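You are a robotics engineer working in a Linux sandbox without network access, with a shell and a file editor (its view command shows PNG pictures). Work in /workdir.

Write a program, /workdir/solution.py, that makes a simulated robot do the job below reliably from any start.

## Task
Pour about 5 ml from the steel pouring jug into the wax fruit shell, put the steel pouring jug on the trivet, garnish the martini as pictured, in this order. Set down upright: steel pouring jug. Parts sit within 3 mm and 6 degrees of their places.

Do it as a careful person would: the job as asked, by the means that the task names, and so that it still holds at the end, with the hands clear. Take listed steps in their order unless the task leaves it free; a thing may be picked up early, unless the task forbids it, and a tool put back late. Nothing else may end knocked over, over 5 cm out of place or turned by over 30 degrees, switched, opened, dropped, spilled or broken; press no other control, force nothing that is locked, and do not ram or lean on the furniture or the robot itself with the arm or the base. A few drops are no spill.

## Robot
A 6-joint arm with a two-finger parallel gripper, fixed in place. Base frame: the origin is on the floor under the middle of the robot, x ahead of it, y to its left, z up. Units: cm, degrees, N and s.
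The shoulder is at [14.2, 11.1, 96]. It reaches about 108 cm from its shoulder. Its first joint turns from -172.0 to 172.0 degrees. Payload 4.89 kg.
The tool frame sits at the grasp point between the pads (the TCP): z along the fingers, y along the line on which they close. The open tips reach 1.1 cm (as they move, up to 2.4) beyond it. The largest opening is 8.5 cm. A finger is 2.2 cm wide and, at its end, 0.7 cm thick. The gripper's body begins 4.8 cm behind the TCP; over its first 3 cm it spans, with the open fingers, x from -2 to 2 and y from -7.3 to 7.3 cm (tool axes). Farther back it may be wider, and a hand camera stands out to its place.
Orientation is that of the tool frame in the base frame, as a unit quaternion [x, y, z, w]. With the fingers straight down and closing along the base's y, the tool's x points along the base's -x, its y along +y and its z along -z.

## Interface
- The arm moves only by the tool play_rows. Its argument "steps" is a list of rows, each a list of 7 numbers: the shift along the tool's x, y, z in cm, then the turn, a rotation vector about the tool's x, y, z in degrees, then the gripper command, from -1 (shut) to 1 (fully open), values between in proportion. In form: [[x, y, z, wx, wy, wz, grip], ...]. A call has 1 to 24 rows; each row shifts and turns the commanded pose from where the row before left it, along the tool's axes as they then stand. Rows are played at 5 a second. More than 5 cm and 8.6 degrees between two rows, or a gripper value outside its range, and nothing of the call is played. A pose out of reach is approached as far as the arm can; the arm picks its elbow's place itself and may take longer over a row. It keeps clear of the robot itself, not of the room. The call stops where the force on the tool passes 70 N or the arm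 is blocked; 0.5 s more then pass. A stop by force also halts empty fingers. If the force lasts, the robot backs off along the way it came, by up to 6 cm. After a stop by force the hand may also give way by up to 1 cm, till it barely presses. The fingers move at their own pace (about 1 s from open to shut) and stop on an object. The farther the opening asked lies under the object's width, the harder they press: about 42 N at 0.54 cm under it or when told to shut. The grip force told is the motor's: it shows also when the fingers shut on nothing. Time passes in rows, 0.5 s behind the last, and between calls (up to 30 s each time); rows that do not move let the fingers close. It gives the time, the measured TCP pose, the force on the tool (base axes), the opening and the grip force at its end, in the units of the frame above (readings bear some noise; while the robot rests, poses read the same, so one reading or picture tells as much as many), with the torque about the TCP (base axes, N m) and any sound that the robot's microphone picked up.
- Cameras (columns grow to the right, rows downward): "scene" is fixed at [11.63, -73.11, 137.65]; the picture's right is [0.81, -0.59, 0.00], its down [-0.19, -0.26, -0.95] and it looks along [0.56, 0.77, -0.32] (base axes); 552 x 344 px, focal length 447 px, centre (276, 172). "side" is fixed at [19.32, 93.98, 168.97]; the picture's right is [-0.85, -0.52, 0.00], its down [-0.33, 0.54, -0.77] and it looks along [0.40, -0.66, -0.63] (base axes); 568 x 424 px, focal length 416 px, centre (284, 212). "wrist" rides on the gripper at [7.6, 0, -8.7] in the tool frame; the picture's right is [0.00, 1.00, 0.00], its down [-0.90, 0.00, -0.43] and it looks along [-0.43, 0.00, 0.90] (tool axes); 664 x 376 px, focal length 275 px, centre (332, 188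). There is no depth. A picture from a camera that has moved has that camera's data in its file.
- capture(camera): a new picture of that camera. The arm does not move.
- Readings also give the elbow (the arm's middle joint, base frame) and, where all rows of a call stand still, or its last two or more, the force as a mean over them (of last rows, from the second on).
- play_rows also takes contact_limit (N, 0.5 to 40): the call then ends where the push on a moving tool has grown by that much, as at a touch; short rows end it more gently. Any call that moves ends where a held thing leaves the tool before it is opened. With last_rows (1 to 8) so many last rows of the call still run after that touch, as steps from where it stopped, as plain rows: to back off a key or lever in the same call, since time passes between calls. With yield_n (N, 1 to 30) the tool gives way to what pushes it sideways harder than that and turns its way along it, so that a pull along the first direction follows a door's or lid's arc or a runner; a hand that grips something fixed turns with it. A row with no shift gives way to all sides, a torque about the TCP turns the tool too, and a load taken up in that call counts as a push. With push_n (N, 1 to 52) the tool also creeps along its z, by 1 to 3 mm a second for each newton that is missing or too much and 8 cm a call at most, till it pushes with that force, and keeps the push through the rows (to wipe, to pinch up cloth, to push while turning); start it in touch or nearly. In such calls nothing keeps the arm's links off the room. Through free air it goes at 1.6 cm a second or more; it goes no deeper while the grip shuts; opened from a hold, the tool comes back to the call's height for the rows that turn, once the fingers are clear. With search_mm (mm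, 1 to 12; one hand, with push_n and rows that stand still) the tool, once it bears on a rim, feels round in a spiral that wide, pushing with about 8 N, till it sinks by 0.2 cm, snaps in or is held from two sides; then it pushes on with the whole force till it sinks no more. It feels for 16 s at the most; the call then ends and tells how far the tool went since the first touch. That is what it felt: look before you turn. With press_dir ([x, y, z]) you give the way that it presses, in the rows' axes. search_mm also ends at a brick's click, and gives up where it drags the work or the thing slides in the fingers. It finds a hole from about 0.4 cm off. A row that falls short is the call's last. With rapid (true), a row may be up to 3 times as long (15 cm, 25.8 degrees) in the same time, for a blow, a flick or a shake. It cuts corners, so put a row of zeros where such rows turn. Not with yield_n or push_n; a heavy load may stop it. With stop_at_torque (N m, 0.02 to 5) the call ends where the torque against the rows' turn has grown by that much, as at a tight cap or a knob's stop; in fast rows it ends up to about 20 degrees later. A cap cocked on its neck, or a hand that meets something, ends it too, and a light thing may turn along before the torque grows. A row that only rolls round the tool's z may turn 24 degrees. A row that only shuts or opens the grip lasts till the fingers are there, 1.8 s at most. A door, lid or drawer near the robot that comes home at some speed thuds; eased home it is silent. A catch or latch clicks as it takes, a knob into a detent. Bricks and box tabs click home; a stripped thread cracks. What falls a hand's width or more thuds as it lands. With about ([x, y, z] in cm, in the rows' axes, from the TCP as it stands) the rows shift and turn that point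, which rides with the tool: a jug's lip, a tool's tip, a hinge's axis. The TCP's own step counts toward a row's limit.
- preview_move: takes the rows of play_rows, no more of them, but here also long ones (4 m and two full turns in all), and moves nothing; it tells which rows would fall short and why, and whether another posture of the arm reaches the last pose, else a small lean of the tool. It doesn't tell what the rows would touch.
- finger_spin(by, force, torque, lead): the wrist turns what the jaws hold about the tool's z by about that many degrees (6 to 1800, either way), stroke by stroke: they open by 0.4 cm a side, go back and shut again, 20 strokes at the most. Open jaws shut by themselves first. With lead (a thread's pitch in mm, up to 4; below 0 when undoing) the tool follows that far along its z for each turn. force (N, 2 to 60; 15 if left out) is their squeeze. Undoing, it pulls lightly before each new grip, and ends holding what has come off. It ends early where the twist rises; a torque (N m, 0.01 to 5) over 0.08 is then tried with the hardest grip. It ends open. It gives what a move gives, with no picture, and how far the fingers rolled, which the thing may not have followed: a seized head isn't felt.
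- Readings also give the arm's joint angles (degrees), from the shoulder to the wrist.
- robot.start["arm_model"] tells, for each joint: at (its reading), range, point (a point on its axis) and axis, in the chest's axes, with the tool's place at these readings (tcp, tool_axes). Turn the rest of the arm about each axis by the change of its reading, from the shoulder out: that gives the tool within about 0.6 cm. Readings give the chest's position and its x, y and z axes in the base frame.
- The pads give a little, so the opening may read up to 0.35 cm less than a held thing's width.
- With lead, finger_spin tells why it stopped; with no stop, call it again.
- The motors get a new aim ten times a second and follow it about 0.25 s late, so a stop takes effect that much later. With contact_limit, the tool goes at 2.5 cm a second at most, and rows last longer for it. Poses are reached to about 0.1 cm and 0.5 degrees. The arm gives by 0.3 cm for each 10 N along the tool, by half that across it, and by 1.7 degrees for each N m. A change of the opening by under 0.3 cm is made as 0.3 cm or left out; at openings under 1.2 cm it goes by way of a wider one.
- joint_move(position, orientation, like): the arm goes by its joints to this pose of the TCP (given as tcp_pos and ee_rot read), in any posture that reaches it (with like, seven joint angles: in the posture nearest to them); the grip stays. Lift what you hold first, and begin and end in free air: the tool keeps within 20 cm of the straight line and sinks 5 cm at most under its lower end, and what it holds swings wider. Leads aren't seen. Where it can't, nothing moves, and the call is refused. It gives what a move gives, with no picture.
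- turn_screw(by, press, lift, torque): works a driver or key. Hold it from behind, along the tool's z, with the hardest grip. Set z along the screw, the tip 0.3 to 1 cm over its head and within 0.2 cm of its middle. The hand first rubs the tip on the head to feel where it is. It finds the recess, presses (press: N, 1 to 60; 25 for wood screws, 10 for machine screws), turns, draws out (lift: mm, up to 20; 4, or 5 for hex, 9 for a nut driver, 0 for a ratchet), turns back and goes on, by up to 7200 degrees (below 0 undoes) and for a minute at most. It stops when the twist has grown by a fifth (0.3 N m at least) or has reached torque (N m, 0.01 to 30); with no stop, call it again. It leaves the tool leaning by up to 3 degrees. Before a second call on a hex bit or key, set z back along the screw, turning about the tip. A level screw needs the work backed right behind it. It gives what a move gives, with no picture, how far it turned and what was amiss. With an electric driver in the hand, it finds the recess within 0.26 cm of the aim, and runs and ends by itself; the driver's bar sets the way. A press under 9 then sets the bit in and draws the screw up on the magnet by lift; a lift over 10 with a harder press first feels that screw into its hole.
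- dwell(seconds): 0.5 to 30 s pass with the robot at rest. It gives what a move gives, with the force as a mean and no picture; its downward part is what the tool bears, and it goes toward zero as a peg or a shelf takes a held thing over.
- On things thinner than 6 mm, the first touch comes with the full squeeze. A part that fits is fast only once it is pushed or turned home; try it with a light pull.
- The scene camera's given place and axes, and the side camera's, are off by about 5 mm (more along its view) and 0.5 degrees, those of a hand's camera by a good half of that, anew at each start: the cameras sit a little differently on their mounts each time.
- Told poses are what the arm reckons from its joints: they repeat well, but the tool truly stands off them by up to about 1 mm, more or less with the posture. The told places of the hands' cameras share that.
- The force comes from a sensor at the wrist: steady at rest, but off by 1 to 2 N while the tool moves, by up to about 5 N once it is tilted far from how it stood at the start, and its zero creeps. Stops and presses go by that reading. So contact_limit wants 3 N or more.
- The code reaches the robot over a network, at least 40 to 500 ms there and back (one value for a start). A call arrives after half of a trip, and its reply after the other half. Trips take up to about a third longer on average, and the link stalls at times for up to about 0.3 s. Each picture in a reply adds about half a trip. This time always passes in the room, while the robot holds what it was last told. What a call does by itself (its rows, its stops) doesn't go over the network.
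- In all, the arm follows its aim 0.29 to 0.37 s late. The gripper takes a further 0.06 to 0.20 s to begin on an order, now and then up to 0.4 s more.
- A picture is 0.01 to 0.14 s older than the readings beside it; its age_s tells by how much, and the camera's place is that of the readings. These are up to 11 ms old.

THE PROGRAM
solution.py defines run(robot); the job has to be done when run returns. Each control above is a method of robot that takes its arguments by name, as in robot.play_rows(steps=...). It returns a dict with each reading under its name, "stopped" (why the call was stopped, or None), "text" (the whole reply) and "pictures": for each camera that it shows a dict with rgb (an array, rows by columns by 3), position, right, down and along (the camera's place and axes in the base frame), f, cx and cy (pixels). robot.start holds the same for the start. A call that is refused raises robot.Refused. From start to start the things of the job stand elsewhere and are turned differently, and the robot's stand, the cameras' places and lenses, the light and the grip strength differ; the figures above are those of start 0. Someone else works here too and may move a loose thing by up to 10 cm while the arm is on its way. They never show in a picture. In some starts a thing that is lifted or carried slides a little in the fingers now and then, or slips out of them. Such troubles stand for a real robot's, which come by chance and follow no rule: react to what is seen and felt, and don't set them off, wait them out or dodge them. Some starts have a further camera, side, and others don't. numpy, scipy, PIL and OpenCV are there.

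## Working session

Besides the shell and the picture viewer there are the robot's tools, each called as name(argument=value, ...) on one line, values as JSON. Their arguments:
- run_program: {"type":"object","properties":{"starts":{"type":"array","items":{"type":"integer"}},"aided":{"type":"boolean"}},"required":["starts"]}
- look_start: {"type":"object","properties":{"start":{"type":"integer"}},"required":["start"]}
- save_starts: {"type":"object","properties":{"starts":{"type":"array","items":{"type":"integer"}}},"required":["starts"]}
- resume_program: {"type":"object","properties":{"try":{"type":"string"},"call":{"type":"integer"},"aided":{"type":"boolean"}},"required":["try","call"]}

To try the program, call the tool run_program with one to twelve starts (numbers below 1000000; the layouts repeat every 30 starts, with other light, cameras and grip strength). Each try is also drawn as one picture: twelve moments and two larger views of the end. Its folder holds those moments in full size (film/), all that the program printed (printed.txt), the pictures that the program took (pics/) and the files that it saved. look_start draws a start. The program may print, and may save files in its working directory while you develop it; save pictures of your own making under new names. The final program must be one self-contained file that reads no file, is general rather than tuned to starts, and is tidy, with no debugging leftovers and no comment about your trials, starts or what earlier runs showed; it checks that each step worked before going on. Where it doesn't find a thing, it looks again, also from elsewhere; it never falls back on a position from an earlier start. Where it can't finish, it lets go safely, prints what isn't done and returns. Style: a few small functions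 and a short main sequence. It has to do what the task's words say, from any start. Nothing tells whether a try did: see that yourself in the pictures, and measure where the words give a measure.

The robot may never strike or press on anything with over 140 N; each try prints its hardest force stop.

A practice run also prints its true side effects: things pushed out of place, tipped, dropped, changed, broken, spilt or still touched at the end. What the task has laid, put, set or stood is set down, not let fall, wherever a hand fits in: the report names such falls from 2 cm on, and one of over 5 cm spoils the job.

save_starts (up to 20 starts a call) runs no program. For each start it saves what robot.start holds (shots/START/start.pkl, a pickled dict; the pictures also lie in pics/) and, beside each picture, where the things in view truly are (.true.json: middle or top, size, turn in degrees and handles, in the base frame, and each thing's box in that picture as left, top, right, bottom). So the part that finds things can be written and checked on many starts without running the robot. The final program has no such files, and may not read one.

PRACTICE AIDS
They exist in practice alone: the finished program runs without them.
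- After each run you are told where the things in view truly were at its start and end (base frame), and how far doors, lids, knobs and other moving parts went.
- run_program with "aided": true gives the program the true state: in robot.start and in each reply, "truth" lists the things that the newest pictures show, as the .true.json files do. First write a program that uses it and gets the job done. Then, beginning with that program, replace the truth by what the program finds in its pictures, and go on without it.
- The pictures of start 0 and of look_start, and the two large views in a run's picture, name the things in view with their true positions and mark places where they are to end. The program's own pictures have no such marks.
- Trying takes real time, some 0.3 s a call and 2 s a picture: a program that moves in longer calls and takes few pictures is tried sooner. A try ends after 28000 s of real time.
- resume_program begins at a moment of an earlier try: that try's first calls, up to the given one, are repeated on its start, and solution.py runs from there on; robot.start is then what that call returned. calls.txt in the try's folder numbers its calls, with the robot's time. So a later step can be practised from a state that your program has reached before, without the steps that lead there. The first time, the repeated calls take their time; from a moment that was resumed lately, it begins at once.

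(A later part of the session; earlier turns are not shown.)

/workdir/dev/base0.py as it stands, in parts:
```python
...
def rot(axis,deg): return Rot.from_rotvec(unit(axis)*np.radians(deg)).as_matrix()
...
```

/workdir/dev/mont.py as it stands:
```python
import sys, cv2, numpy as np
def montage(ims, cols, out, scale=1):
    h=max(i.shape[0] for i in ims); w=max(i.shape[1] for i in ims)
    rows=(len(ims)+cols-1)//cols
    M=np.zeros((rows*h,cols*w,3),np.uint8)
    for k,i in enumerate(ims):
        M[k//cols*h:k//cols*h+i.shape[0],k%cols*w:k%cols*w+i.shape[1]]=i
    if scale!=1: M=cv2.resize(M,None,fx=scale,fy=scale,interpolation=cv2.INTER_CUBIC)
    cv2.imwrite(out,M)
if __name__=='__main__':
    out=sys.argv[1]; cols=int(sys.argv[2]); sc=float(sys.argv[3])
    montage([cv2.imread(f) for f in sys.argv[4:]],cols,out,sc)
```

run_program(starts=[24], aided=true)

```text
start 24: the program ran to its end; ended at 50 s after 47 calls; force stops 3, the hardest at 101 N; side effects: mt blossom on the floor; picture: runs/005_start24/film.png
truly, at the start (base frame, cm): steel pouring jug middle [52.4, -21.6, 97.8], turned -9.0 degrees; wax fruit shell middle [52.4, -8.6, 91.1], turned -108.0 degrees; trivet top [71.5, -39.5, 91.8], turned -90.0 degrees; serving board middle [47.9, 15.4, 90.9], turned 112.0 degrees; martini candle middle [55.4, 44.9, 99.9], turned 81.0 degrees; shot glass candle middle [46.8, 35.4, 95.6], turned 99.0 degrees; wax cream swirl middle [44.5, 57.4, 91.7], turned 116.0 degrees; name sign middle [42.5, 37.5, 92.4], turned -90.0 degrees; wax jasmine blossom middle [37.1, 41.1, 91.0], turned -88.0 degrees; wax lime slice middle [44.0, 53.0, 92.4], turned -90.0 degrees; striped wax straw middle [59.5, 35.5, 94.2], turned -90.0 degrees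; martini leaflet middle [74.6, 21.8, 103.3], turned -91.0 degrees; waxy teaspoon middle [72.1, -7.5, 90.7], turned -1.0 degrees
truly, at the end (base frame, cm): steel pouring jug middle [52.4, -21.6, 97.8], turned -9.0 degrees; wax fruit shell middle [52.4, -8.6, 91.1], turned -108.0 degrees; trivet top [71.5, -39.5, 91.8], turned -90.0 degrees; serving board middle [47.9, 15.4, 90.9], turned 112.0 degrees; martini candle middle [44.7, 36.3, 95.0], turned 87.0 degrees; shot glass candle middle [48.1, 33.6, 95.6], turned 105.0 degrees; wax cream swirl middle [44.9, 59.1, 91.0], turned 113.0 degrees; name sign middle [44.2, 36.9, 92.4], turned -88.0 degrees; wax jasmine blossom middle [-8.2, 28.8, 2.0], turned 79.0 degrees; wax lime slice middle [45.1, 55.2, 91.7], turned 96.0 degrees; striped wax straw middle [61.1, 35.6, 94.2], turned -88.0 degrees; garnish board middle [52.2, 43.7, 90.7], turned -88.0 degrees; kitchen scale tare button middle [64.4, 62.5, 91.9], slid to -0.0 (shut 0.0, open 0.2); martini leaflet middle [74.6, 21.8, 103.3], turned -91.0 degrees; kitchen scale middle [73.0, 68.0, 90.9], turned -90.0 degrees
truly, parts that move: kitchen scale tare button slides from 0 (shut) to 2 (open) mm: -0 at the start, -0 to -0 on the way, -0 at the end
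.03  15.4  100.88] err [-0.03  0.08  0.02] [ 0.22  0.23 -0.05] t 27.8 F [-0.3, 1.3, 0.4] q [2.0, 12.5, 0.0, 93.0, 79.8, 88.8, 1.7] pics []
go [53.13 10.   94.88] err [ 0.   -0.1  -0.02] [ 0.34  0.12 -0.08] t 29.0 F [-1.4, 1.3, -0.3] q [-3.6, 16.3, 0.0, 97.5, 88.3, 91.3, -3.2] pics []
go [49.13 21.   94.88] err [ 0.01  0.05 -0.01] [-0.45 -0.46  0.1 ] t 30.4 F [-1.0, 1.2, -0.2] q [8.2, 15.0, 0.0, 99.1, 89.3, 87.0, 7.5] pics []
go [ 49.14  21.05 120.  ] err [ 0.06  0.   -0.01] [0.14 0.11 0.09] t 32.5 F [-1.3, 1.1, -0.1] q [8.2, 11.6, 0.0, 65.8, 52.6, 86.9, 7.4] pics []
go [ 58.53  44.9  120.  ] err [-0.9  -2.44 -0.13] [-0.14 -0.02 -0.09] t 34.6 F [-1.0, 1.8, 0.3] q [24.1, 51.1, 0.0, 2.8, 30.5, 79.9, 22.2] pics []
go [ 58.53  44.9  111.88] err [0. 0. 0.] [-0.05  0.23 -0.22] t 35.8 F [-1.0, 1.2, 0.0] q [25.5, 43.6, 0.0, 30.3, 50.5, 79.3, 23.5] pics []
go [ 54.18  44.9  113.53] err [0.03 0.02 0.02] [ 0.25 -0.13 -0.07] t 37.8 F [0.6, 0.1, -0.6] q [35.5, 13.3, 0.0, 82.7, 113.3, 101.6, 33.9] pics []
STOP stopped in row 6: the force on the tool passed its limit at 70 N (the readings are from after the stop); the commanded pose is now the measured one
go [ 49.93  35.4  102.88] err [0.93 1.84 4.66] [  4.06 -10.11   0.26] t 40.4 F [-2.0, -0.6, 5.7] q [22.5, 16.7, 0.0, 78.6, 82.4, 80.8, 20.3] pics []
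STOP stopped in row 4: the force on the tool passed its limit at 101 N (the readings are from after the stop); the commanded pose is now the measured one
go [40.23 41.1  96.88] err [ 5.86 -1.75  8.93] [ 6.91 -8.13  0.91] t 41.8 F [-1.5, 0.9, 0.3] q [24.9, 13.6, 0.0, 85.5, 85.7, 77.2, 20.9] pics []
STOP stopped in row 5: the force on the tool passed its limit at 70 N (the readings are from after the stop); the commanded pose is now the measured one
go [46.13 56.   96.88] err [ 0.11 -6.1   3.09] [ 0.63 -1.99  0.21] t 43.5 F [-0.7, 1.2, -0.2] q [33.9, 29.9, 0.0, 70.9, 81.3, 76.8, 31.3] pics []
go [41.25 56.   97.37] err [ 0.26 -0.32  1.51] [-1.09 -1.03  0.01] t 46.0 F [8.6, -9.6, 30.2] q [56.5, 22.0, 0.0, 100.1, 143.7, 120.5, 50.2] pics []
go [36.11 41.   96.84] err [-0.39  0.35 -1.61] [1.53 0.67 0.09] t 47.7 F [0.1, 1.6, -0.7] q [50.0, 5.4, 0.0, 127.3, 155.9, 113.2, 45.5] pics []
go [ 39.44  37.   100.41] err [ 0.12 -0.01 -0.05] [-0.17  0.35 -0.19] t 48.9 F [0.6, -0.3, -0.5] q [45.3, 0.1, 0.0, 129.4, 160.3, 117.8, 37.7] pics []
go [ 41.54  44.96 106.49] err [ 0.02 -0.06  0.02] [-0.21 -0.05 -0.04] t 50.3 F [0.9, -0.1, 0.0] q [53.5, 7.9, 0.0, 116.8, 161.0, 129.1, 40.4] pics []
```

```bash
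cd /workdir; head -12 runs/005_start24/printed.txt; python3 - <<'E'
import cv2,glob,sys
sys.path.insert(0,'dev')
from mont import montage
fs=sorted(glob.glob('runs/005_start24/pics/*wrist.png'))[1:]
print(fs)
montage([cv2.imread(f)[::-1,::-1] for f in fs[:4]],2,'dev/m.png',1.5)
montage([cv2.imread(f)[::-1,::-1] for f in fs[4:8]],2,'dev/m2.png',1.5)
E
```

```text
go [ 45.   0. 128.] err [-0.02 -0.01  0.05] [ 0.11 -0.23  0.  ] t 1.1 F [-0.2, 0.6, -0.3] q [-20.2, -13.2, 0.0, 80.9, 67.8, 89.8, -20.2] pics []
[44.99, 0.01, 128.03] [0.0, 1.0, 0.0, 0.0]
[44.99, 0.01, 128.03] [0.0, 1.0, 0.0, 0.0]
[44.99, 0.01, 128.03] [0.0, 1.0, 0.0, 0.0]
[44.99, 0.01, 128.03] [0.0, 1.0, 0.0, 0.0]
[44.99, 0.01, 128.03] [0.0, 1.0, 0.0, 0.0]
[44.86, -0.03, 128.04] [0.0, 1.0, 0.0, 0.0]
[44.87, -0.03, 128.03] [0.0, 1.0, 0.0, 0.0]
[44.87, -0.02, 128.03] [0.0, 1.0, 0.0, 0.0]
[44.87, -0.02, 128.03] [0.0, 1.0, 0.0, 0.0]
[44.87, -0.03, 128.03] [0.0, 1.0, 0.0, 0.0]
go [ 55.53 -21.6  111.88] err [-0.09  0.   -0.07] [ 0.31 -0.02 -0.19] t 14.2 F [-0.7, 1.7, 0.2] q [-32.1, 18.9, 0.0, 69.2, 66.1, 102.9, -29.4] pics []
['runs/005_start24/pics/015_wrist.png', 'runs/005_start24/pics/020_wrist.png', 'runs/005_start24/pics/023_wrist.png', 'runs/005_start24/pics/028_wrist.png', 'runs/005_start24/pics/030_wrist.png', 'runs/005_start24/pics/032_wrist.png', 'runs/005_start24/pics/037_wrist.png', 'runs/005_start24/pics/039_wrist.png', 'runs/005_start24/pics/042_wrist.png', 'runs/005_start24/pics/044_wrist.png', 'runs/005_start24/pics/046_wrist.png', 'runs/005_start24/pics/049_wrist.png', 'runs/005_start24/pics/051_wrist.png', 'runs/005_start24/pics/053_wrist.png', 'runs/005_start24/pics/055_wrist.png']
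```

View /workdir/dev/m.png

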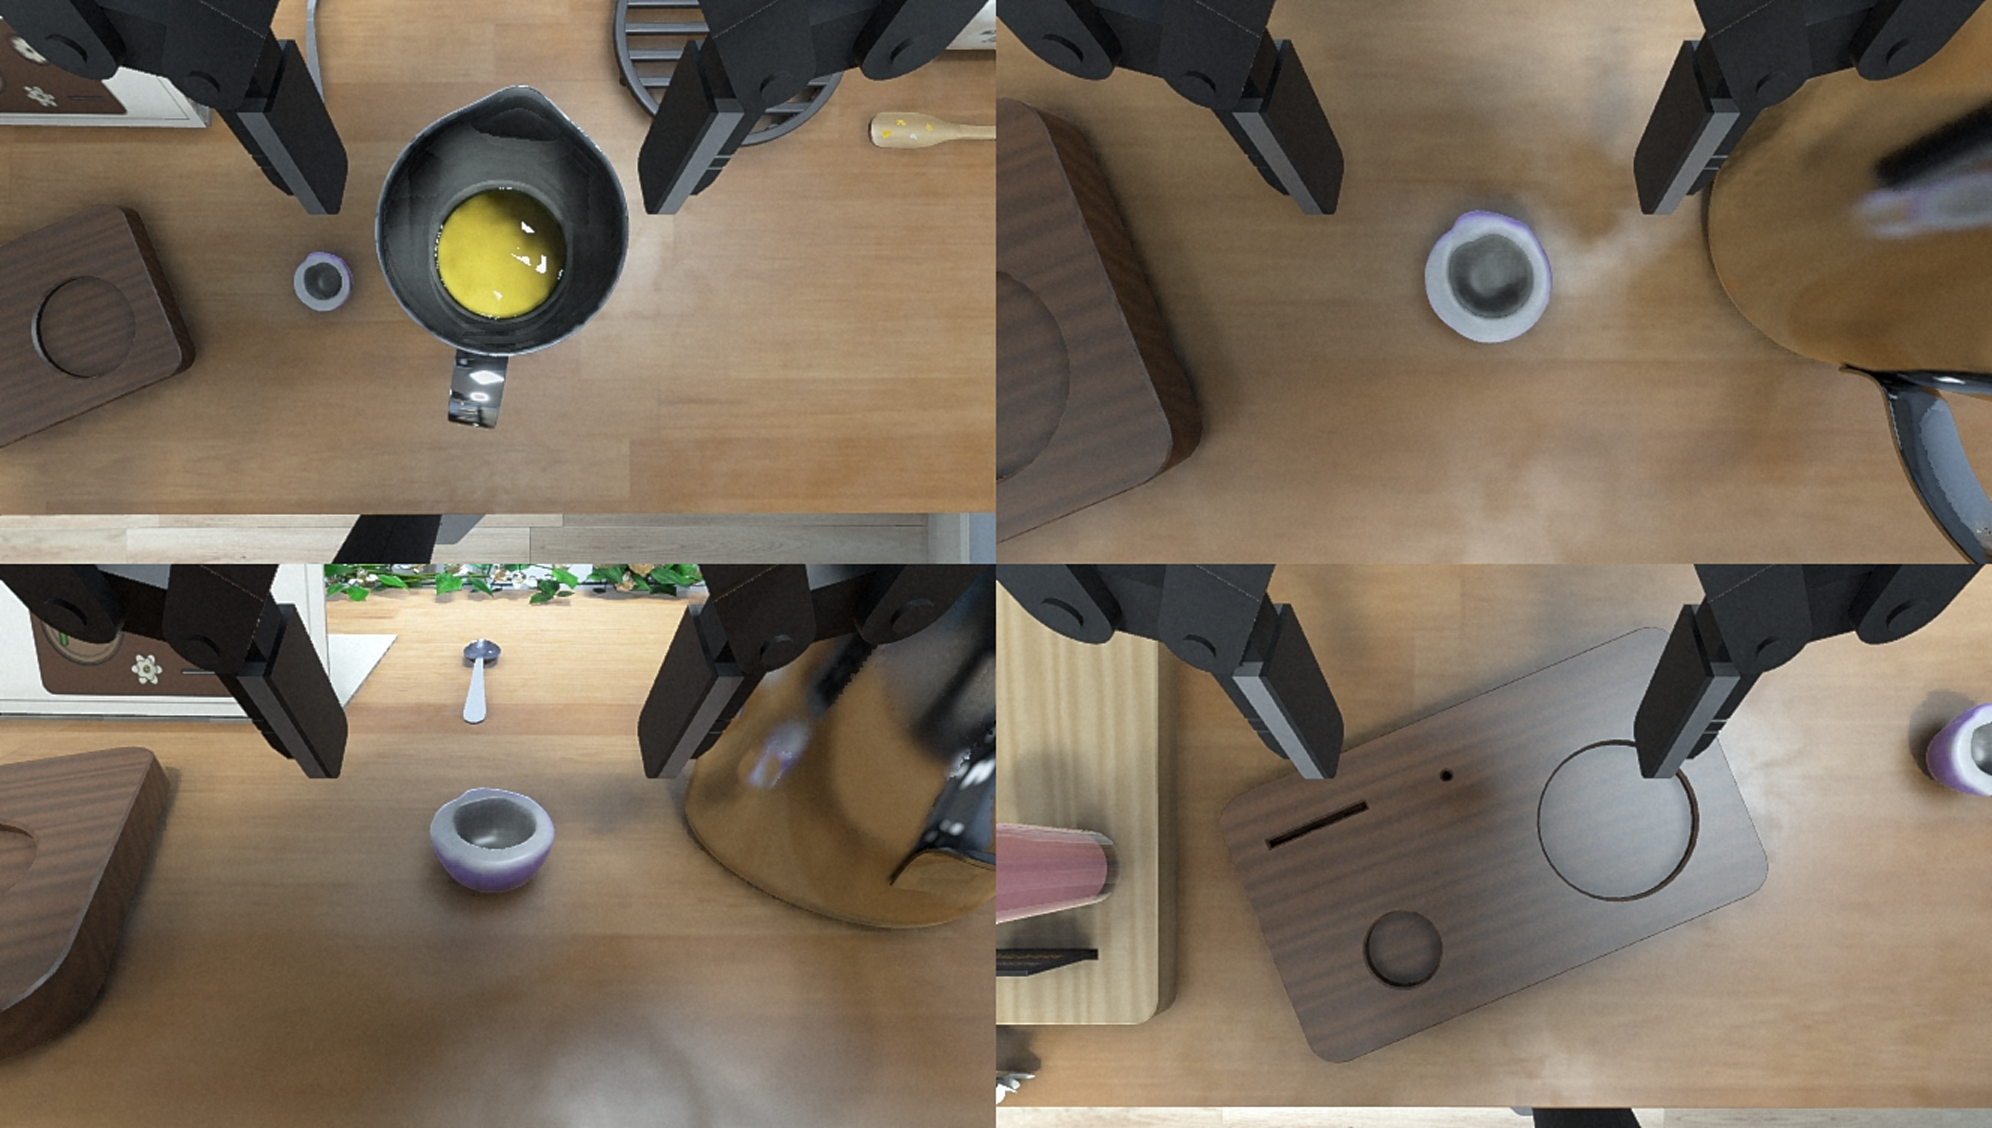

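View /workdir/dev/m2.png

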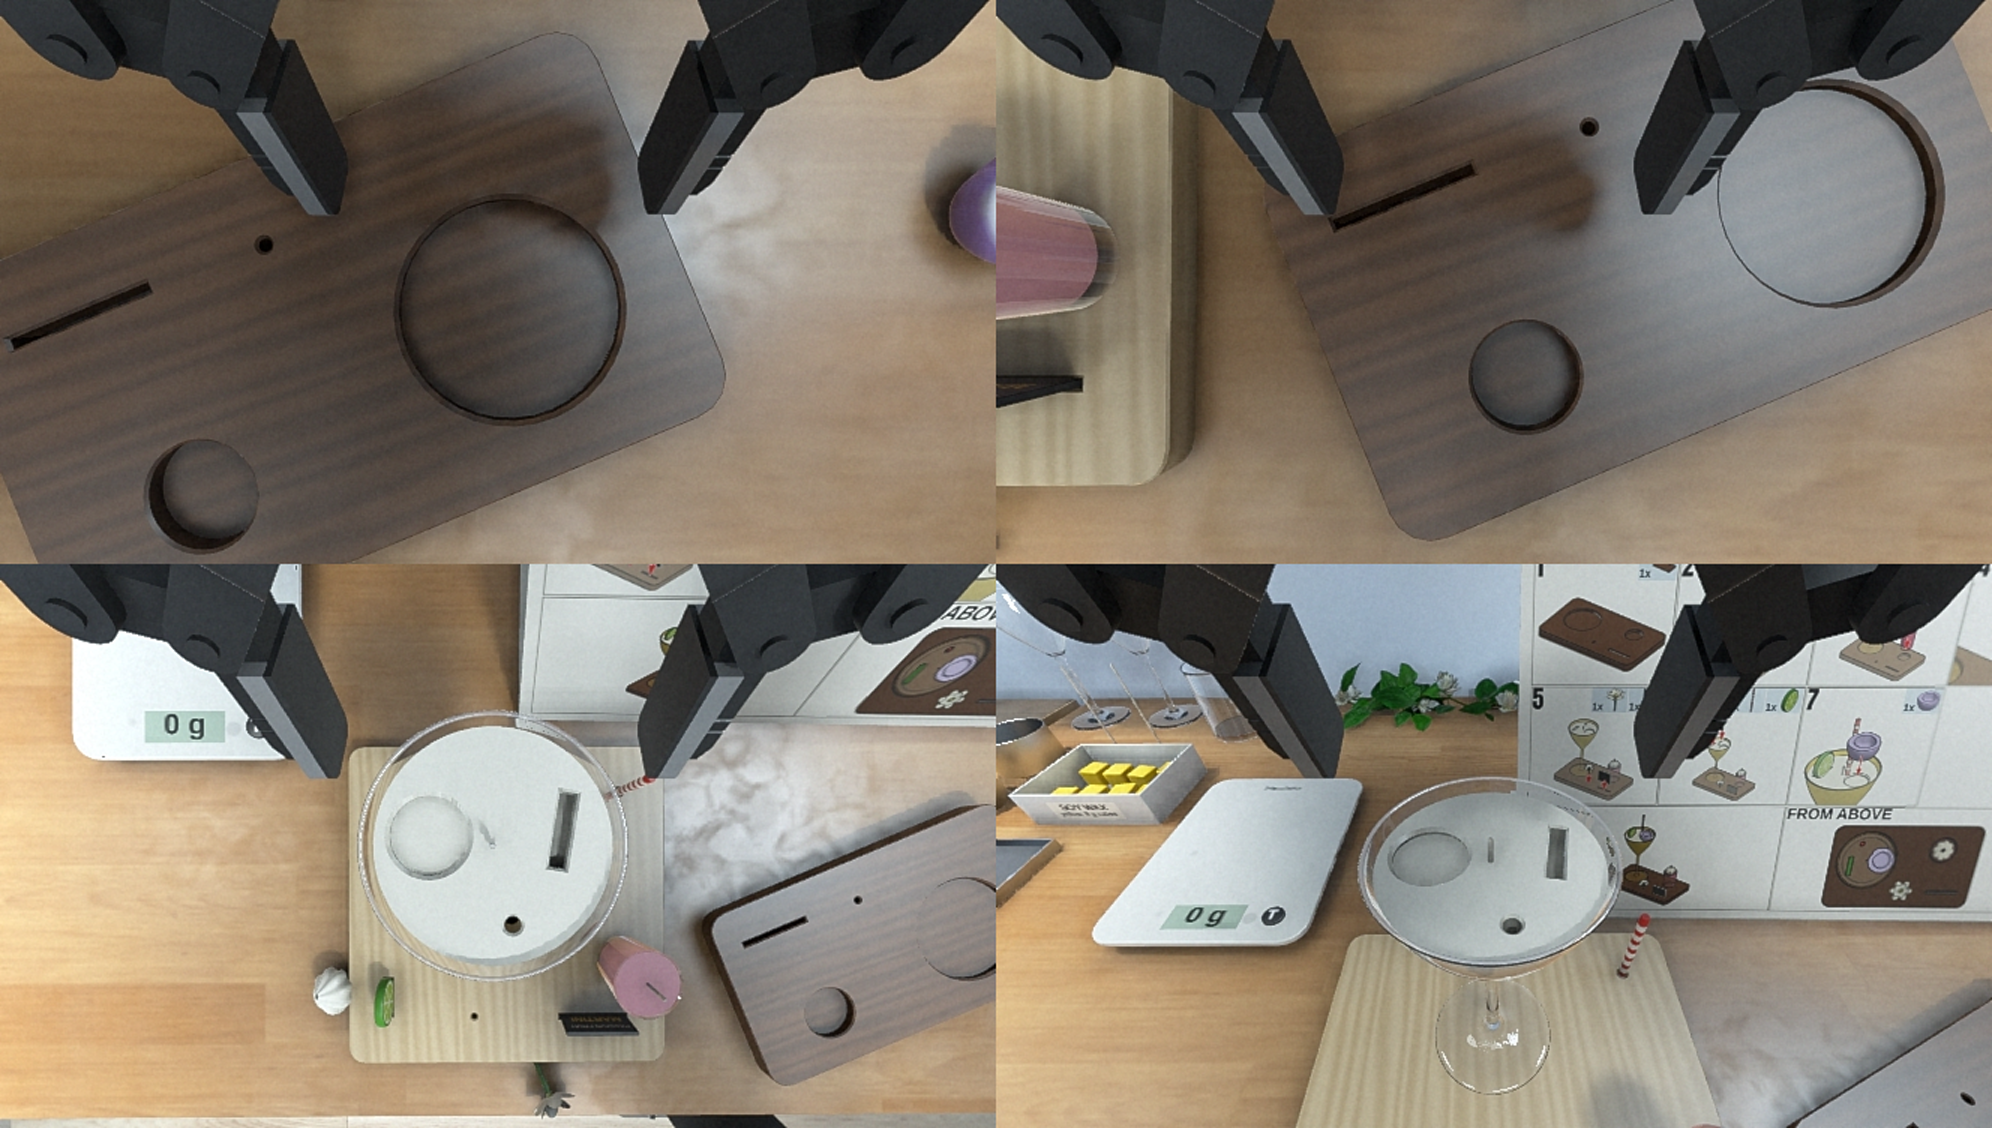

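```bash
cd /workdir; python3 - <<'E'
import cv2,glob,sys
sys.path.insert(0,'dev')
from mont import montage
fs=sorted(glob.glob('runs/005_start24/pics/*wrist.png'))[1:]
montage([cv2.imread(f)[::-1,::-1] for f in fs[9:15]],2,'dev/m.png',1.3)
E
```

```text
(no output)
```

View /workdir/dev/m.png

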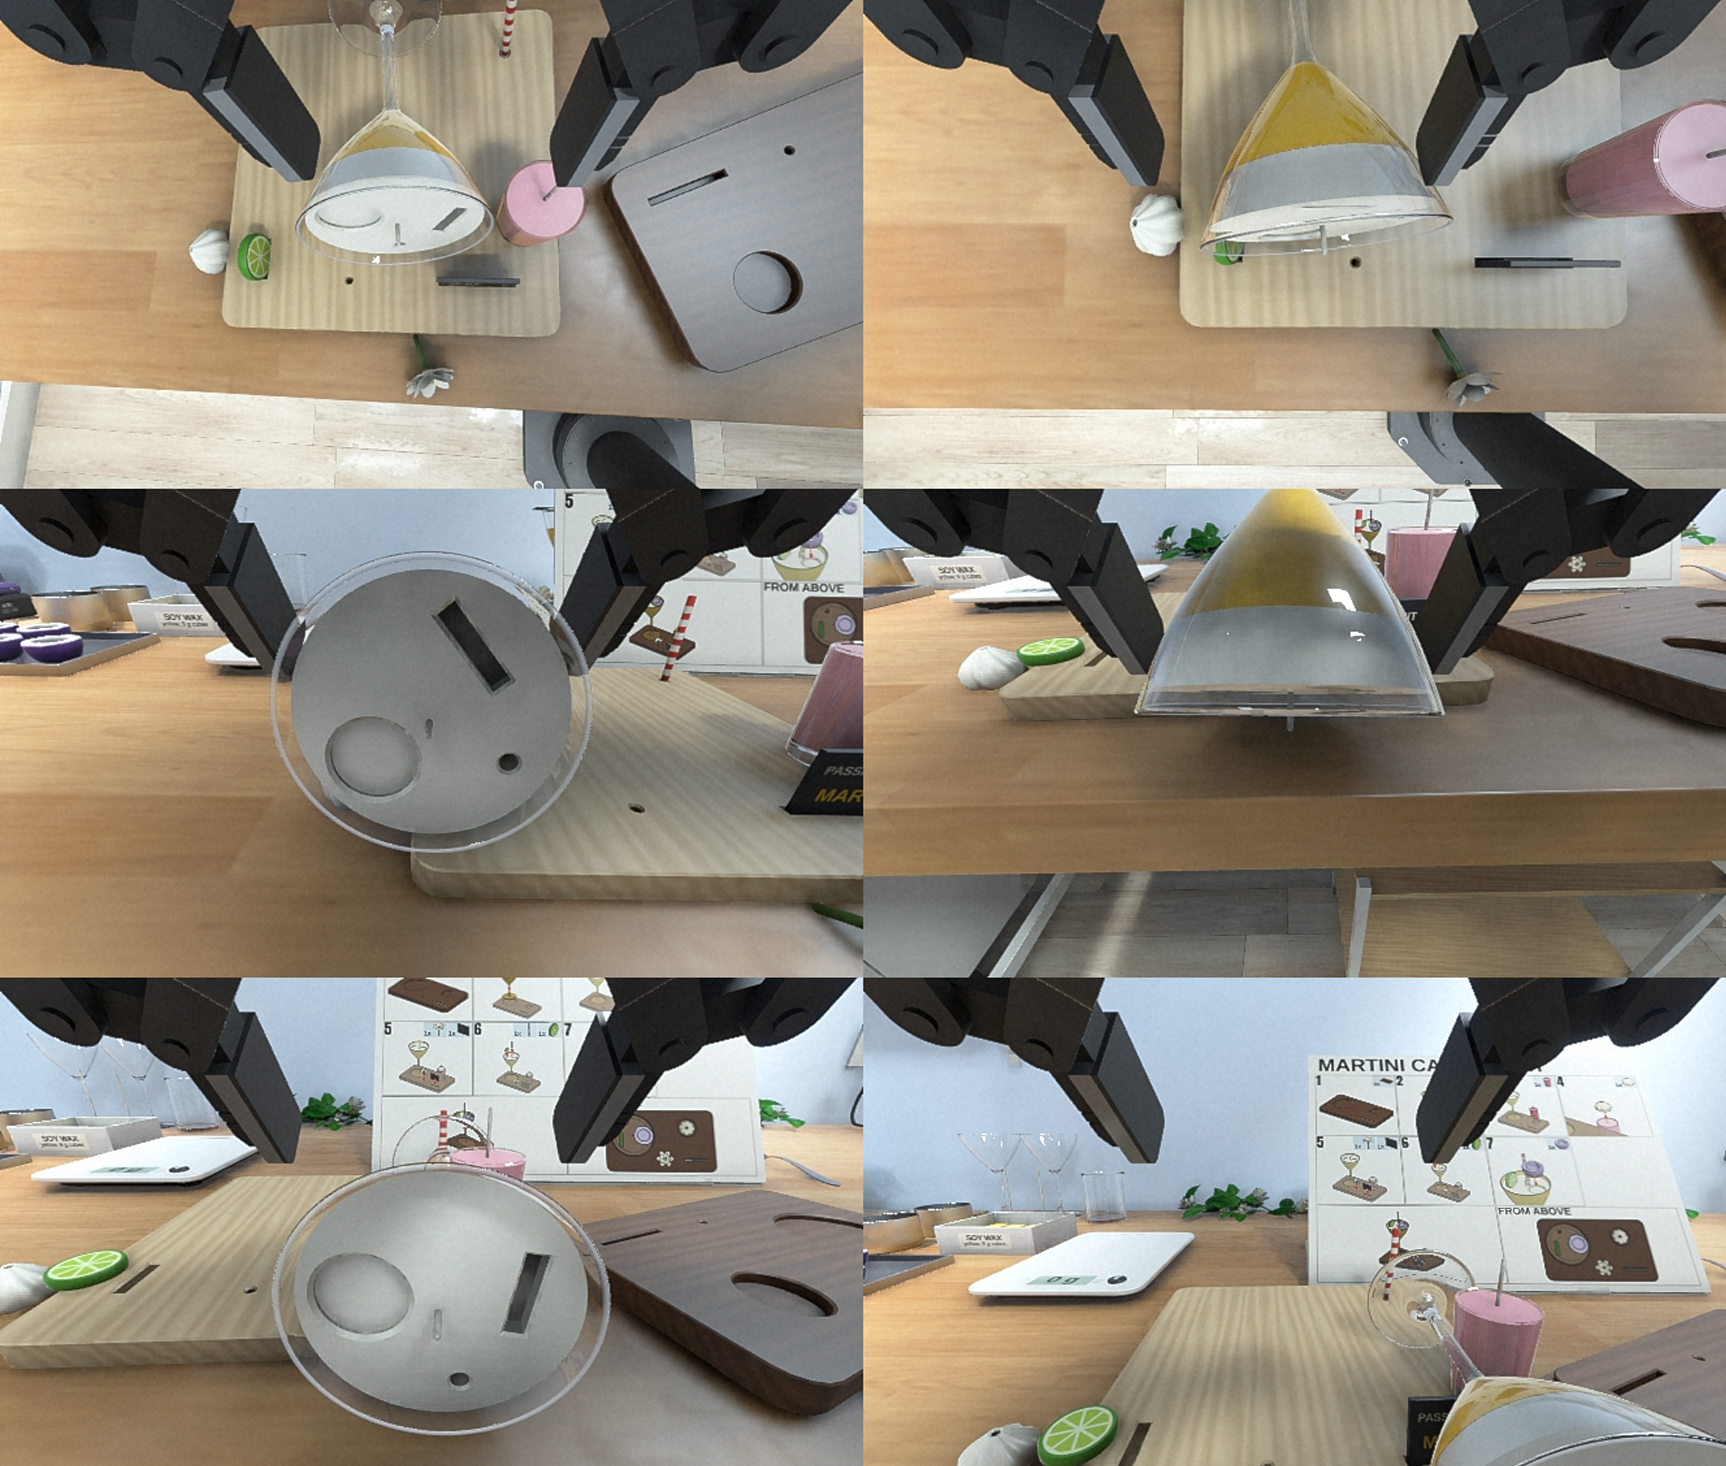

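View /workdir/runs/005_start24/film.png

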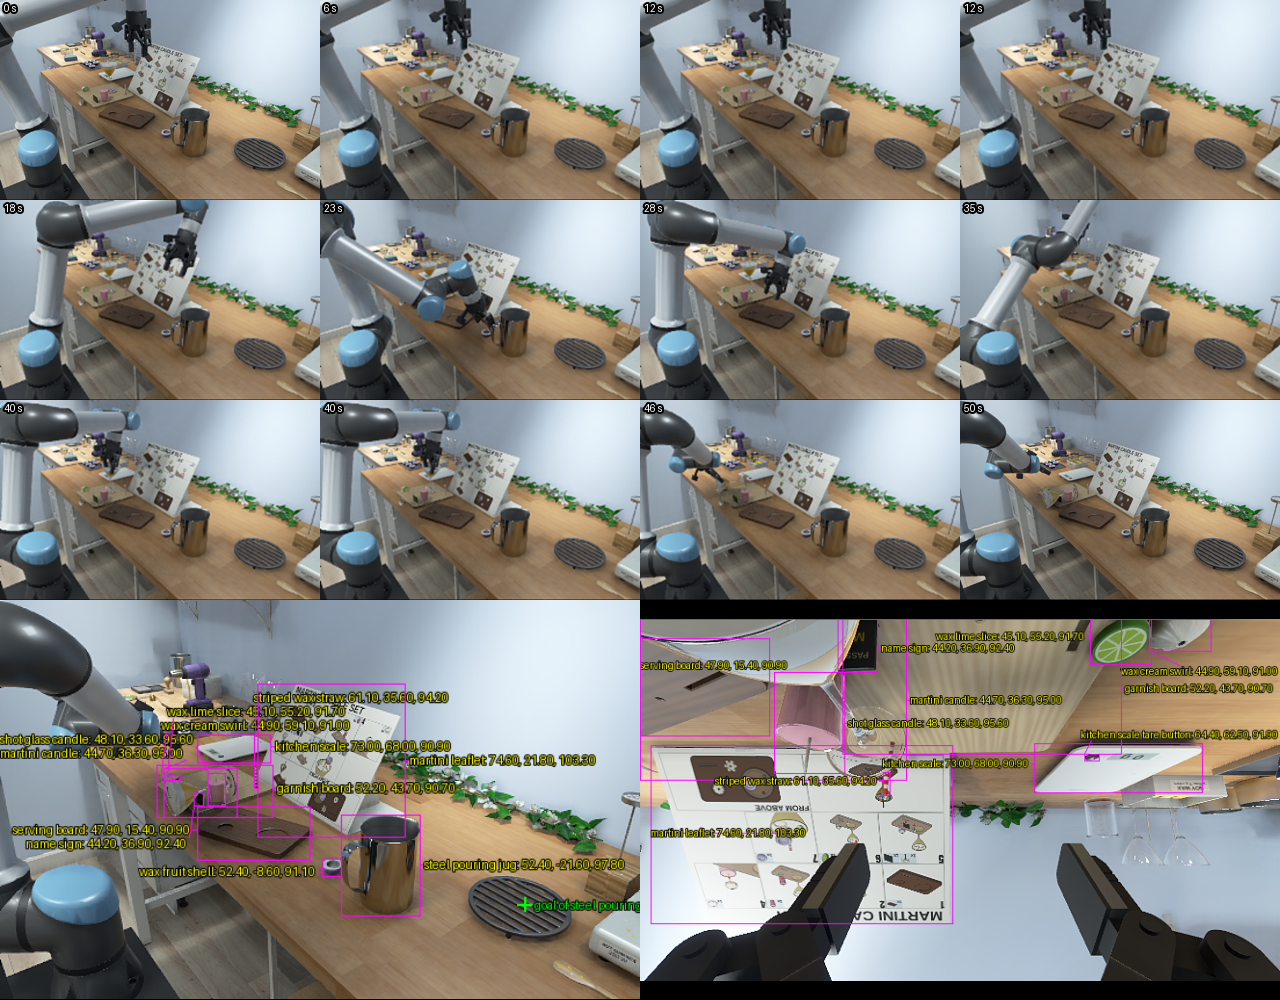

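```bash
cd /workdir; cat > dev/k.py <<'E'
import sys,pickle; sys.path.insert(0,'dev')
from base0 import *
from mont import montage
def ik(p,R):
    w=p-24.2*R[:,2]-[6,0,96]
    q1=np.arctan2(w[1],w[0])-np.arcsin(13.4/np.hypot(w[0],w[1]))
    B=rot([0,0,1],np.degrees(q1)); z=B.T@R[:,2]; w=B.T@w
    d=-np.arcsin(z[1]); phi=np.arctan2(-z[0],-z[2]); u=np.array([np.cos(phi),0,-np.sin(phi)])
    j=w-10*u; c=(j[0]**2+j[2]**2-42.5**2-39.2**2)/(2*42.5*39.2)
    q3=np.arccos(c); q2=np.arctan2(j[0],j[2])-np.arctan2(39.2*np.sin(q3),42.5+39.2*c)
    x=B.T@R[:,0]; q6=np.arctan2(x@np.cross(z,-u),-x@u)
    return np.degrees([q1,q2,q3,q2+q3-phi,d+np.pi/2,q6])
ims=[]
for s in [0,4,7,12,13,23]:
    st=pickle.load(open(f'shots/{s}/start.pkl','rb'))
    p=np.array(st['tcp_pos']);R=Rot.from_quat(st['ee_rot']).as_matrix()
    print(ik(p,R),st['joint angles'])
    for cam in ['side','scene']:
        c=st['pictures'][cam]
        def pr(P):
            d=np.asarray(P)-c['position']; return np.array([c['cx']+c['f']*(d@c['right'])/(d@c['along']),c['cy']+c['f']*(d@c['down'])/(d@c['along'])])
        u=pr(p+R@[0,0,-8])
        if not(30<u[0]<c['rgb'].shape[1]-30 and u[1]>20) or abs(c['right'][0])<.6: continue
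        k=4; M=np.array([[k,0,200-k*u[0]+k/2],[0,k,260-k*u[1]+k/2]])
        im=cv2.warpAffine(c['rgb'][...,::-1].copy(),M,(400,520),flags=cv2.INTER_CUBIC); im=(255*(im/255)**.6).astype(np.uint8)
        for x in range(-10,12,2):
            for z in range(-24,4,2):
                v=(pr(p+R@[x,0,z])-u)*k+[200,260]
                cv2.circle(im,tuple(v.round().astype(int)),2,(0,0,255) if x==0 or z%10==0 else (0,255,0),-1)
        ims.append(im)
montage(ims[:8],4,'dev/m.png')
E
python3 dev/k.py
```

```text
[-36.33 -20.54  83.81  63.27  90.   -36.33] [-36.3, -20.5, 0.0, 83.8, 63.3, 90.0, -36.3]
[ 14.29 -21.9   92.22  70.46  89.92  14.29] [14.3, -21.9, 0.0, 92.2, 70.4, 90.0, 14.2]
[40.08 -8.73 86.12 77.56 89.99 40.08] [40.1, -8.7, 0.0, 86.1, 77.5, 90.0, 40.1]
[-33.83  -9.72  78.61  68.8   90.06 -33.94] [-33.9, -9.7, 0.0, 78.6, 68.8, 90.0, -34.0]
[-12.54 -20.18  82.47  62.4   89.98 -12.54] [-12.5, -20.2, 0.0, 82.4, 62.4, 90.0, -12.5]
[-25.28 -20.15  82.09  62.04  89.95 -24.93] [-25.3, -20.2, 0.0, 82.0, 62.0, 89.9, -24.9]
```

View /workdir/dev/m.png

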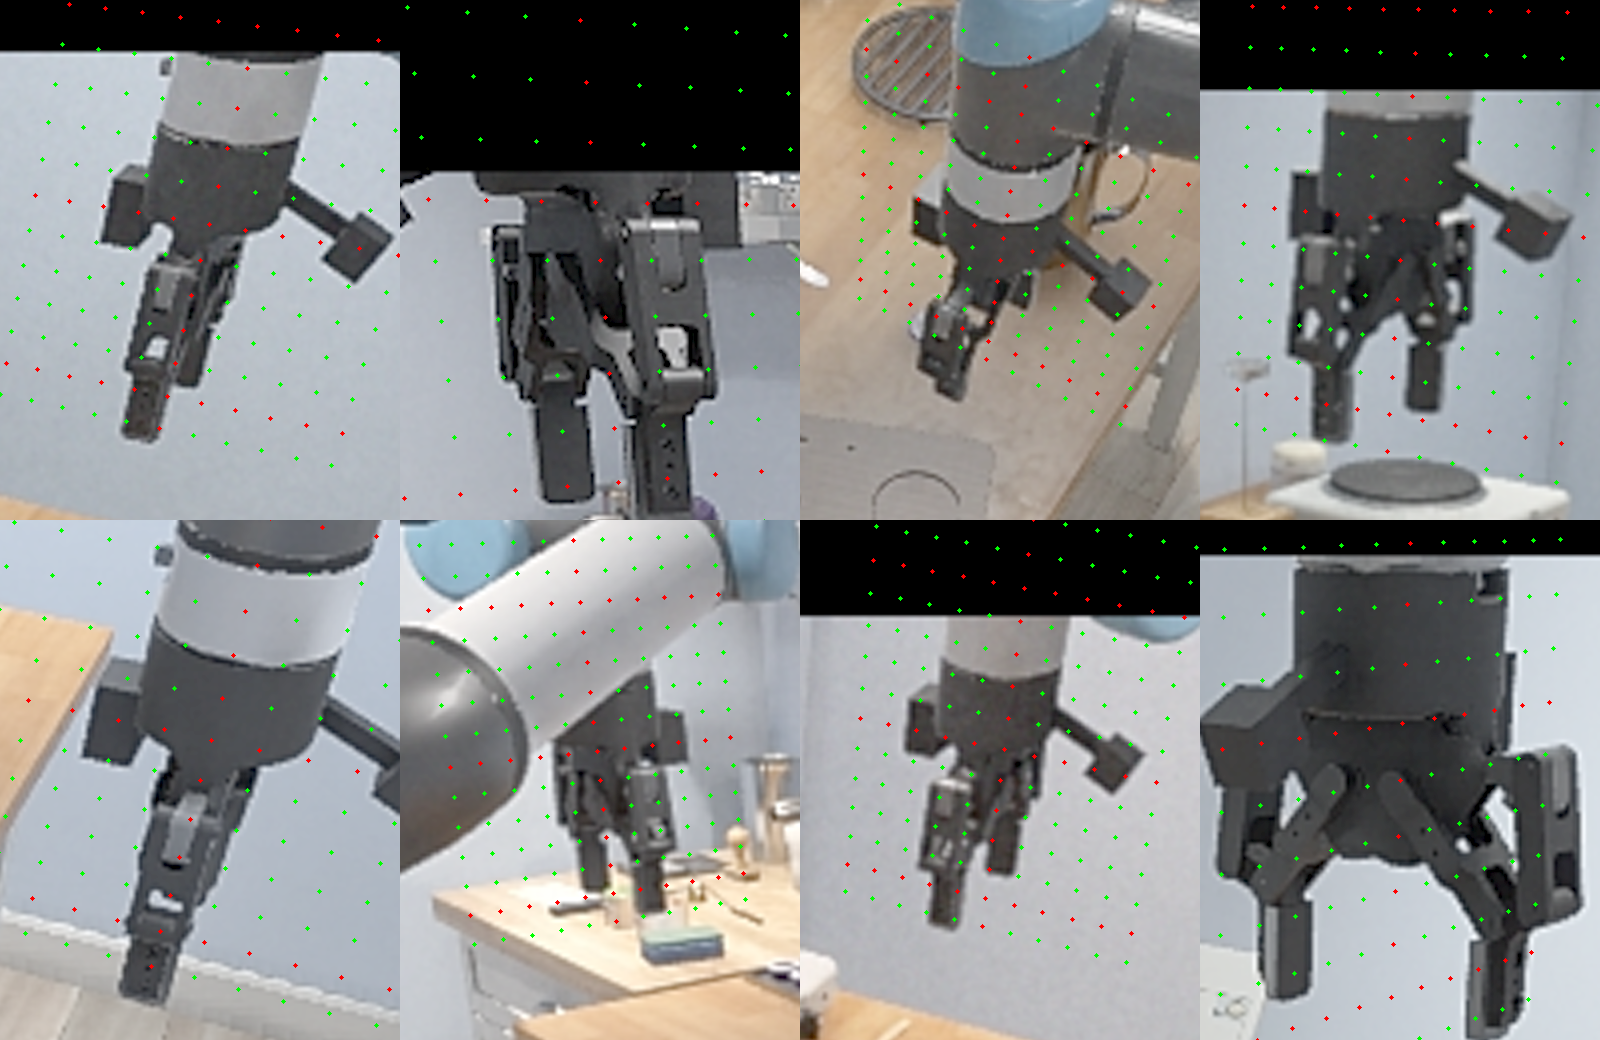

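```bash
cd /workdir; mkdir -p src; cat > src/10_geom.py <<'E'
import itertools

import cv2
import numpy as np
from scipy import ndimage, optimize
from scipy.spatial.distance import cdist
from scipy.spatial.transform import Rotation

# ---------------------------------------------------------------- geometry (cm, degrees, 4 x 4 poses)

X, Y, Z = np.eye(3)


def unit(v):
    v = np.asarray(v, float)
    return v / np.maximum(np.linalg.norm(v, axis=-1, keepdims=True), 1e-9)


def pose(p=(0, 0, 0), R=np.eye(3)):
    T = np.eye(4)
    T[:3, :3], T[:3, 3] = R, p
    return T


def shift(x=0., y=0., z=0.):
    return pose((x, y, z))


def turn(axis, degrees=1.):
    return pose(R=cv2.Rodrigues(np.radians(np.asarray(axis, float) * degrees))[0])


def nudge(step):
    """The pose of a shift followed by a rotation vector."""
    return pose(step[:3]) @ turn(step[3:6])


def step_of(T):
    return np.r_[T[:3, 3], Rotation.from_matrix(T[:3, :3]).as_rotvec(degrees=True)]


def inv(T):
    return pose(-T[:3, :3].T @ T[:3, 3], T[:3, :3].T)


def apply(T, points):
    return np.asarray(points, float) @ T[:3, :3].T + T[:3, 3]


def wrap(angle, period=360.):
    return (angle + period / 2) % period - period / 2


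def bearing(v):
    return np.degrees(np.arctan2(v[1], v[0]))


def tilt_of(T):
    return np.degrees(np.arccos(np.clip(T[2, 2], -1, 1)))


def ring(radius, z=0., centre=(0, 0), n=48):
    a = np.linspace(0, 2 * np.pi, n, endpoint=False)
    return np.c_[centre[0] + radius * np.cos(a), centre[1] + radius * np.sin(a), np.full(n, z)]


def balls(a, b, radius, end_radius=None):
    """A row of spheres (x, y, z, r) from a to b."""
    n = int(np.linalg.norm(np.subtract(b, a)) / max(radius, .5)) + 2
    return np.linspace([*a, radius], [*b, end_radius or radius], n)


def carried(T, spheres):
    return np.c_[apply(T, spheres[:, :3]), spheres[:, 3]]


def gap(a, b):
    """The least distance between two sets of spheres."""
    return (cdist(a[:, :3], b[:, :3]) - a[:, 3:] - b[:, 3]).min() if len(a) and len(b) else 99.
E
cat > src/20_arm.py <<'E'


# ---------------------------------------------------------------- the arm's build

SHOULDER, UPPER_ARM, FOREARM, WRIST_SIDE, WRIST_STEP, HAND = np.array([6., 0, 96]), 42.5, 39.2, 13.4, 10., 24.2
JOINT_RANGE = np.array([[-160, -80, 16, -58, 16, -168], [160, 100, 152, 250, 164, 168]])
FULL_OPEN = 8.5
FINGERS_DOWN = turn(Y, 180)


def joints(T):
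    """The joint angles for a tool pose, elbow up; None if it is out of reach."""
    w = T[:3, 3] - HAND * T[:3, 2] - SHOULDER
    if np.hypot(w[0], w[1]) < 22:
        return None
    base = np.arctan2(w[1], w[0]) - np.arcsin(WRIST_SIDE / np.hypot(w[0], w[1]))
    c, s = np.cos(base), np.sin(base)
    x, z, w = np.array([T[:3, 0], T[:3, 2], w]) @ [[c, -s, 0], [s, c, 0], [0, 0, 1]]
    pitch = np.arctan2(-z[0], -z[2])
    u = np.array([np.cos(pitch), 0, -np.sin(pitch)])
    j = w - WRIST_STEP * u
    c = (j[0] ** 2 + j[2] ** 2 - UPPER_ARM ** 2 - FOREARM ** 2) / (2 * UPPER_ARM * FOREARM)
    if abs(c) > 1:
        return None
    elbow = np.arccos(c)
    lift = np.arctan2(j[0], j[2]) - np.arctan2(FOREARM * np.sin(elbow), UPPER_ARM + FOREARM * c)
    roll = np.arctan2(np.linalg.det([x, u, z]), -x @ u)
    q = np.degrees([base, lift, elbow, lift + elbow - pitch, np.arccos(np.clip(z[1], -1, 1)), roll])
    return q if ((q > JOINT_RANGE[0]) & (q < JOINT_RANGE[1])).all() else None


def links(q):
    """The poses of the elbow, the first wrist joint, the wrist's middle and the tool."""
    elbow = pose(SHOULDER) @ turn(Z, q[0]) @ turn(Y, q[1]) @ shift(z=UPPER_ARM) @ turn(Y, q[2])
    wrist = elbow @ shift(z=FOREARM) @ turn(Y, -q[3])
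    middle = wrist @ shift(WRIST_STEP, WRIST_SIDE) @ turn(X, 90 - q[4])
    return elbow, wrist, middle, middle @ shift(z=-HAND) @ FINGERS_DOWN @ turn(Z, q[5])


def tip_reach(opening):
    """How far the finger tips lie beyond the TCP."""
    return np.sqrt(5.7 ** 2 - (opening / 2 - .6) ** 2) - 3.3


FOREARM_BALLS = balls((0, .7, 0), (0, .7, FOREARM), 5.5, 4.5)
WRIST_BALLS = np.vstack([balls((0, -1, 0), (0, WRIST_SIDE, 0), 4.8), balls((-3, WRIST_SIDE, 0), (WRIST_STEP, WRIST_SIDE, 0), 4.6)])
BODY_BALLS = np.vstack([balls((0, 0, -11.8), (0, 0, -27), 4.2), balls((0, -2, -6.8), (0, 2, -6.8), 2.2),
                        balls((-4.6, 0, -9.8), (-4.6, 0, -11), 2.), balls((4, 0, -12), (7, 0, -10.5), .9),
                        balls((8.2, -.6, -10.1), (8.2, .6, -10.1), 2.)])


def hand_balls(opening):
    tip, y = tip_reach(opening), opening / 2
    finger = np.vstack([balls((x, y + .38, tip - .38), (x, y + .5, tip - 3.6), .42, .55) for x in (-.72, 0, .72)] +
                       [balls((x, y + 1.3, tip - 4.6), (x, y * .55 + 3.4, tip - 6.2), 1.2) for x in (-.9, .9)] +
                       [balls((x, y * .55 + 3.6, tip - 6.2), (x, y * .2 + 5, -8.6), 1.3) for x in (-.6, .6)] +
                       [balls((x, y + .8, tip - 4.8), (x, 1.3, -7.5), .9) for x in (-1.1, 1.1)])
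    return np.vstack([BODY_BALLS, finger, finger * [1, -1, 1, 1]])
E
cat > dev/x0.py <<'E'

import json,os,pickle,time
np.set_printoptions(precision=2,suppress=True,linewidth=200)
CAM=pose((7.6,0,-8.7),np.array([[0,1,0],[-.9032,0,-.4293],[-.4293,0,.9032]]).T)
def obstacles(truth):
    o=[]
    for n,t in truth.items():
        c=np.array(t.get('centre',t.get('top')),float); s=t['size']
        if n=='steel pouring jug':
            h=np.array(t['handles'][0]); d=unit((h-c)*[1,1,0]); b=c-1.3*d
            o+= [balls([b[0],b[1],92],[b[0],b[1],102.5],6.3),balls(h+[0,0,-4],h+[0,0,3],2)]
        elif n=='martini candle':
            if t['tilt']>20: o+=[np.array([[*c,10.]])]
            else: o+=[balls(c-[0,0,8],c,1),np.c_[ring(3.5,107.5,c,12),np.full(12,1.6)],np.array([[c[0],c[1],105,4],[c[0],c[1],102,2.5]])]
        elif n in('shot glass candle',): o+=[np.array([[*c,4.5]])]
        elif n=='striped wax straw': o+=[balls(c-[0,0,4],c+[0,0,4],.5)]
        elif n=='name sign': o+=[np.array([[*c,3.2]])]
        elif n.startswith('wax'): o+=[np.array([[*c,2.2]])]
        elif n=='trivet':
            for y in np.arange(38,85,4): o+=[balls([c[0]-3,c[1]+y,90],[c[0]+9,c[1]+y,116.5],4)]
    return np.vstack(o)
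class Arm:
    def __init__(s,robot):
        s.r=robot; s.opening=8.5; s.last=robot.start; s.T=s.measured(); s.truth={}; s.note(robot.start); s.obs=obstacles(s.truth); s.load=np.zeros((0,4))
    def note(s,rep):
        for t in rep.get('truth',[]): s.truth[t['name']]=t
    def measured(s): return pose(s.last['tcp_pos'],Rotation.from_quat(s.last['ee_rot']).as_matrix())
    def room(s,T,opening=None,q=None):
        q=joints(T) if q is None else q
        if q is None: return -99
        e,w,m,_=links(q)
        b=np.vstack([carried(e,FOREARM_BALLS),carried(w,WRIST_BALLS),carried(T,hand_balls(s.opening if opening is None else opening))])
        return min(gap(b,s.obs),(b[:,2]-b[:,3]).min()-91.)
    def line(s,A,B,step=4.,ang=7.):
        d=step_of(inv(A)@B); n=int(max(1,np.ceil(np.linalg.norm(d[:3])/step),np.ceil(np.linalg.norm(d[3:])/ang)))
        return [A@nudge(d*k/n) for k in range(1,n+1)]
    def play(s,poses,**kw):
        for i in range(0,len(poses),24):
            rows=[];T=s.T
            for P in poses[i:i+24]:
                rows.append([*map(float,step_of(inv(T)@P)),s.opening/4.25-1]); T=P
            s.last=s.r.play_rows(steps=rows,**kw); s.T=T
            if s.last['stopped']:
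                print('STOP',s.last['stopped']); s.T=s.measured(); break
        return s.last
    def move(s,T,step=4.,ang=7.,**kw): return s.play(s.line(s.T,T,step,ang),**kw)
    def grip(s,w):
        s.opening=w; s.play([s.T]); return s.last['opening']
    def travel(s,T):
        for z in (0,104,108,112,116,120,124):
            A,B=[shift(z=max(0,z-P[2,3]))@P for P in (s.T,T)]
            while joints(B) is None and B[2,3]>T[2,3]+1: B=shift(z=-1)@B
            while joints(A) is None and A[2,3]>s.T[2,3]+1: A=shift(z=-1)@A
            qa,qb=joints(A),joints(B); n=int(np.abs(qa-qb).max()/3)+1
            path=s.line(s.T,A)
            for q in np.linspace(qa,qb,n+1)[1:]: path+=s.line(path[-1],links(q)[3],4.8,8.4)
            path+=s.line(B,T)
            if min(s.room(P) for P in path)>.8: return s.play(path)
        print('no path'); return None
    def snap(s,cam='wrist',tag=''):
        rep=s.r.capture(camera=cam); s.note(rep)
        s.n=getattr(s,'n',0)+1
        pickle.dump(dict(rep,tag=tag),open(f'v{s.n:03d}.pkl','wb'))
        return rep['pictures'][cam]
    def views(s,target,n=3,depths=(4,6,8,11,14),leans=(0,-20,20,40)):
        target=np.array(target,float); c=[]
        for d in depths:
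            for az in range(0,360,30):
                for lean in leans:
                    T=pose(target)@turn(Z,az)@FINGERS_DOWN@turn(Y,-lean)@shift(-1,0,-d)
                    if s.room(T)>1.2: c.append((d,T,unit(apply(T,CAM[:3,3])-target)))
        out=[]
        for k in range(n):
            if not c: break
            best=max(c,key=lambda e:min([np.linalg.norm(e[2]-o[2]) for o in out]+[.9])-.04*e[0]+.5*e[2][2])
            out.append(best)
        return [o[1] for o in out]
E
cat > dev/e1.py <<'E'
def run(robot):
    a=Arm(robot)
    for p in ([45,-20,125],[45,15,125],[42,45,125]):
        a.travel(pose(p)@FINGERS_DOWN); a.snap(tag='survey')
    a.obs=obstacles(a.truth)
    for n in ['wax cream swirl','wax jasmine blossom','shot glass candle','martini candle']:
        t=a.truth[n]; print(t)
        for T in a.views(t['centre'],4 if 'wax' in n else 2):
            if a.travel(T): a.snap(tag=n)
E
cat src/10_geom.py src/20_arm.py dev/x0.py dev/e1.py > solution.py
python3 - <<'E'
exec(open('/workdir/solution.py').read())
q=np.array([20,10,80,120,60,-50.]); print(joints(links(q)[3]))
E
```

```text
[ 20.  10.  80. 120.  60. -50.]
```

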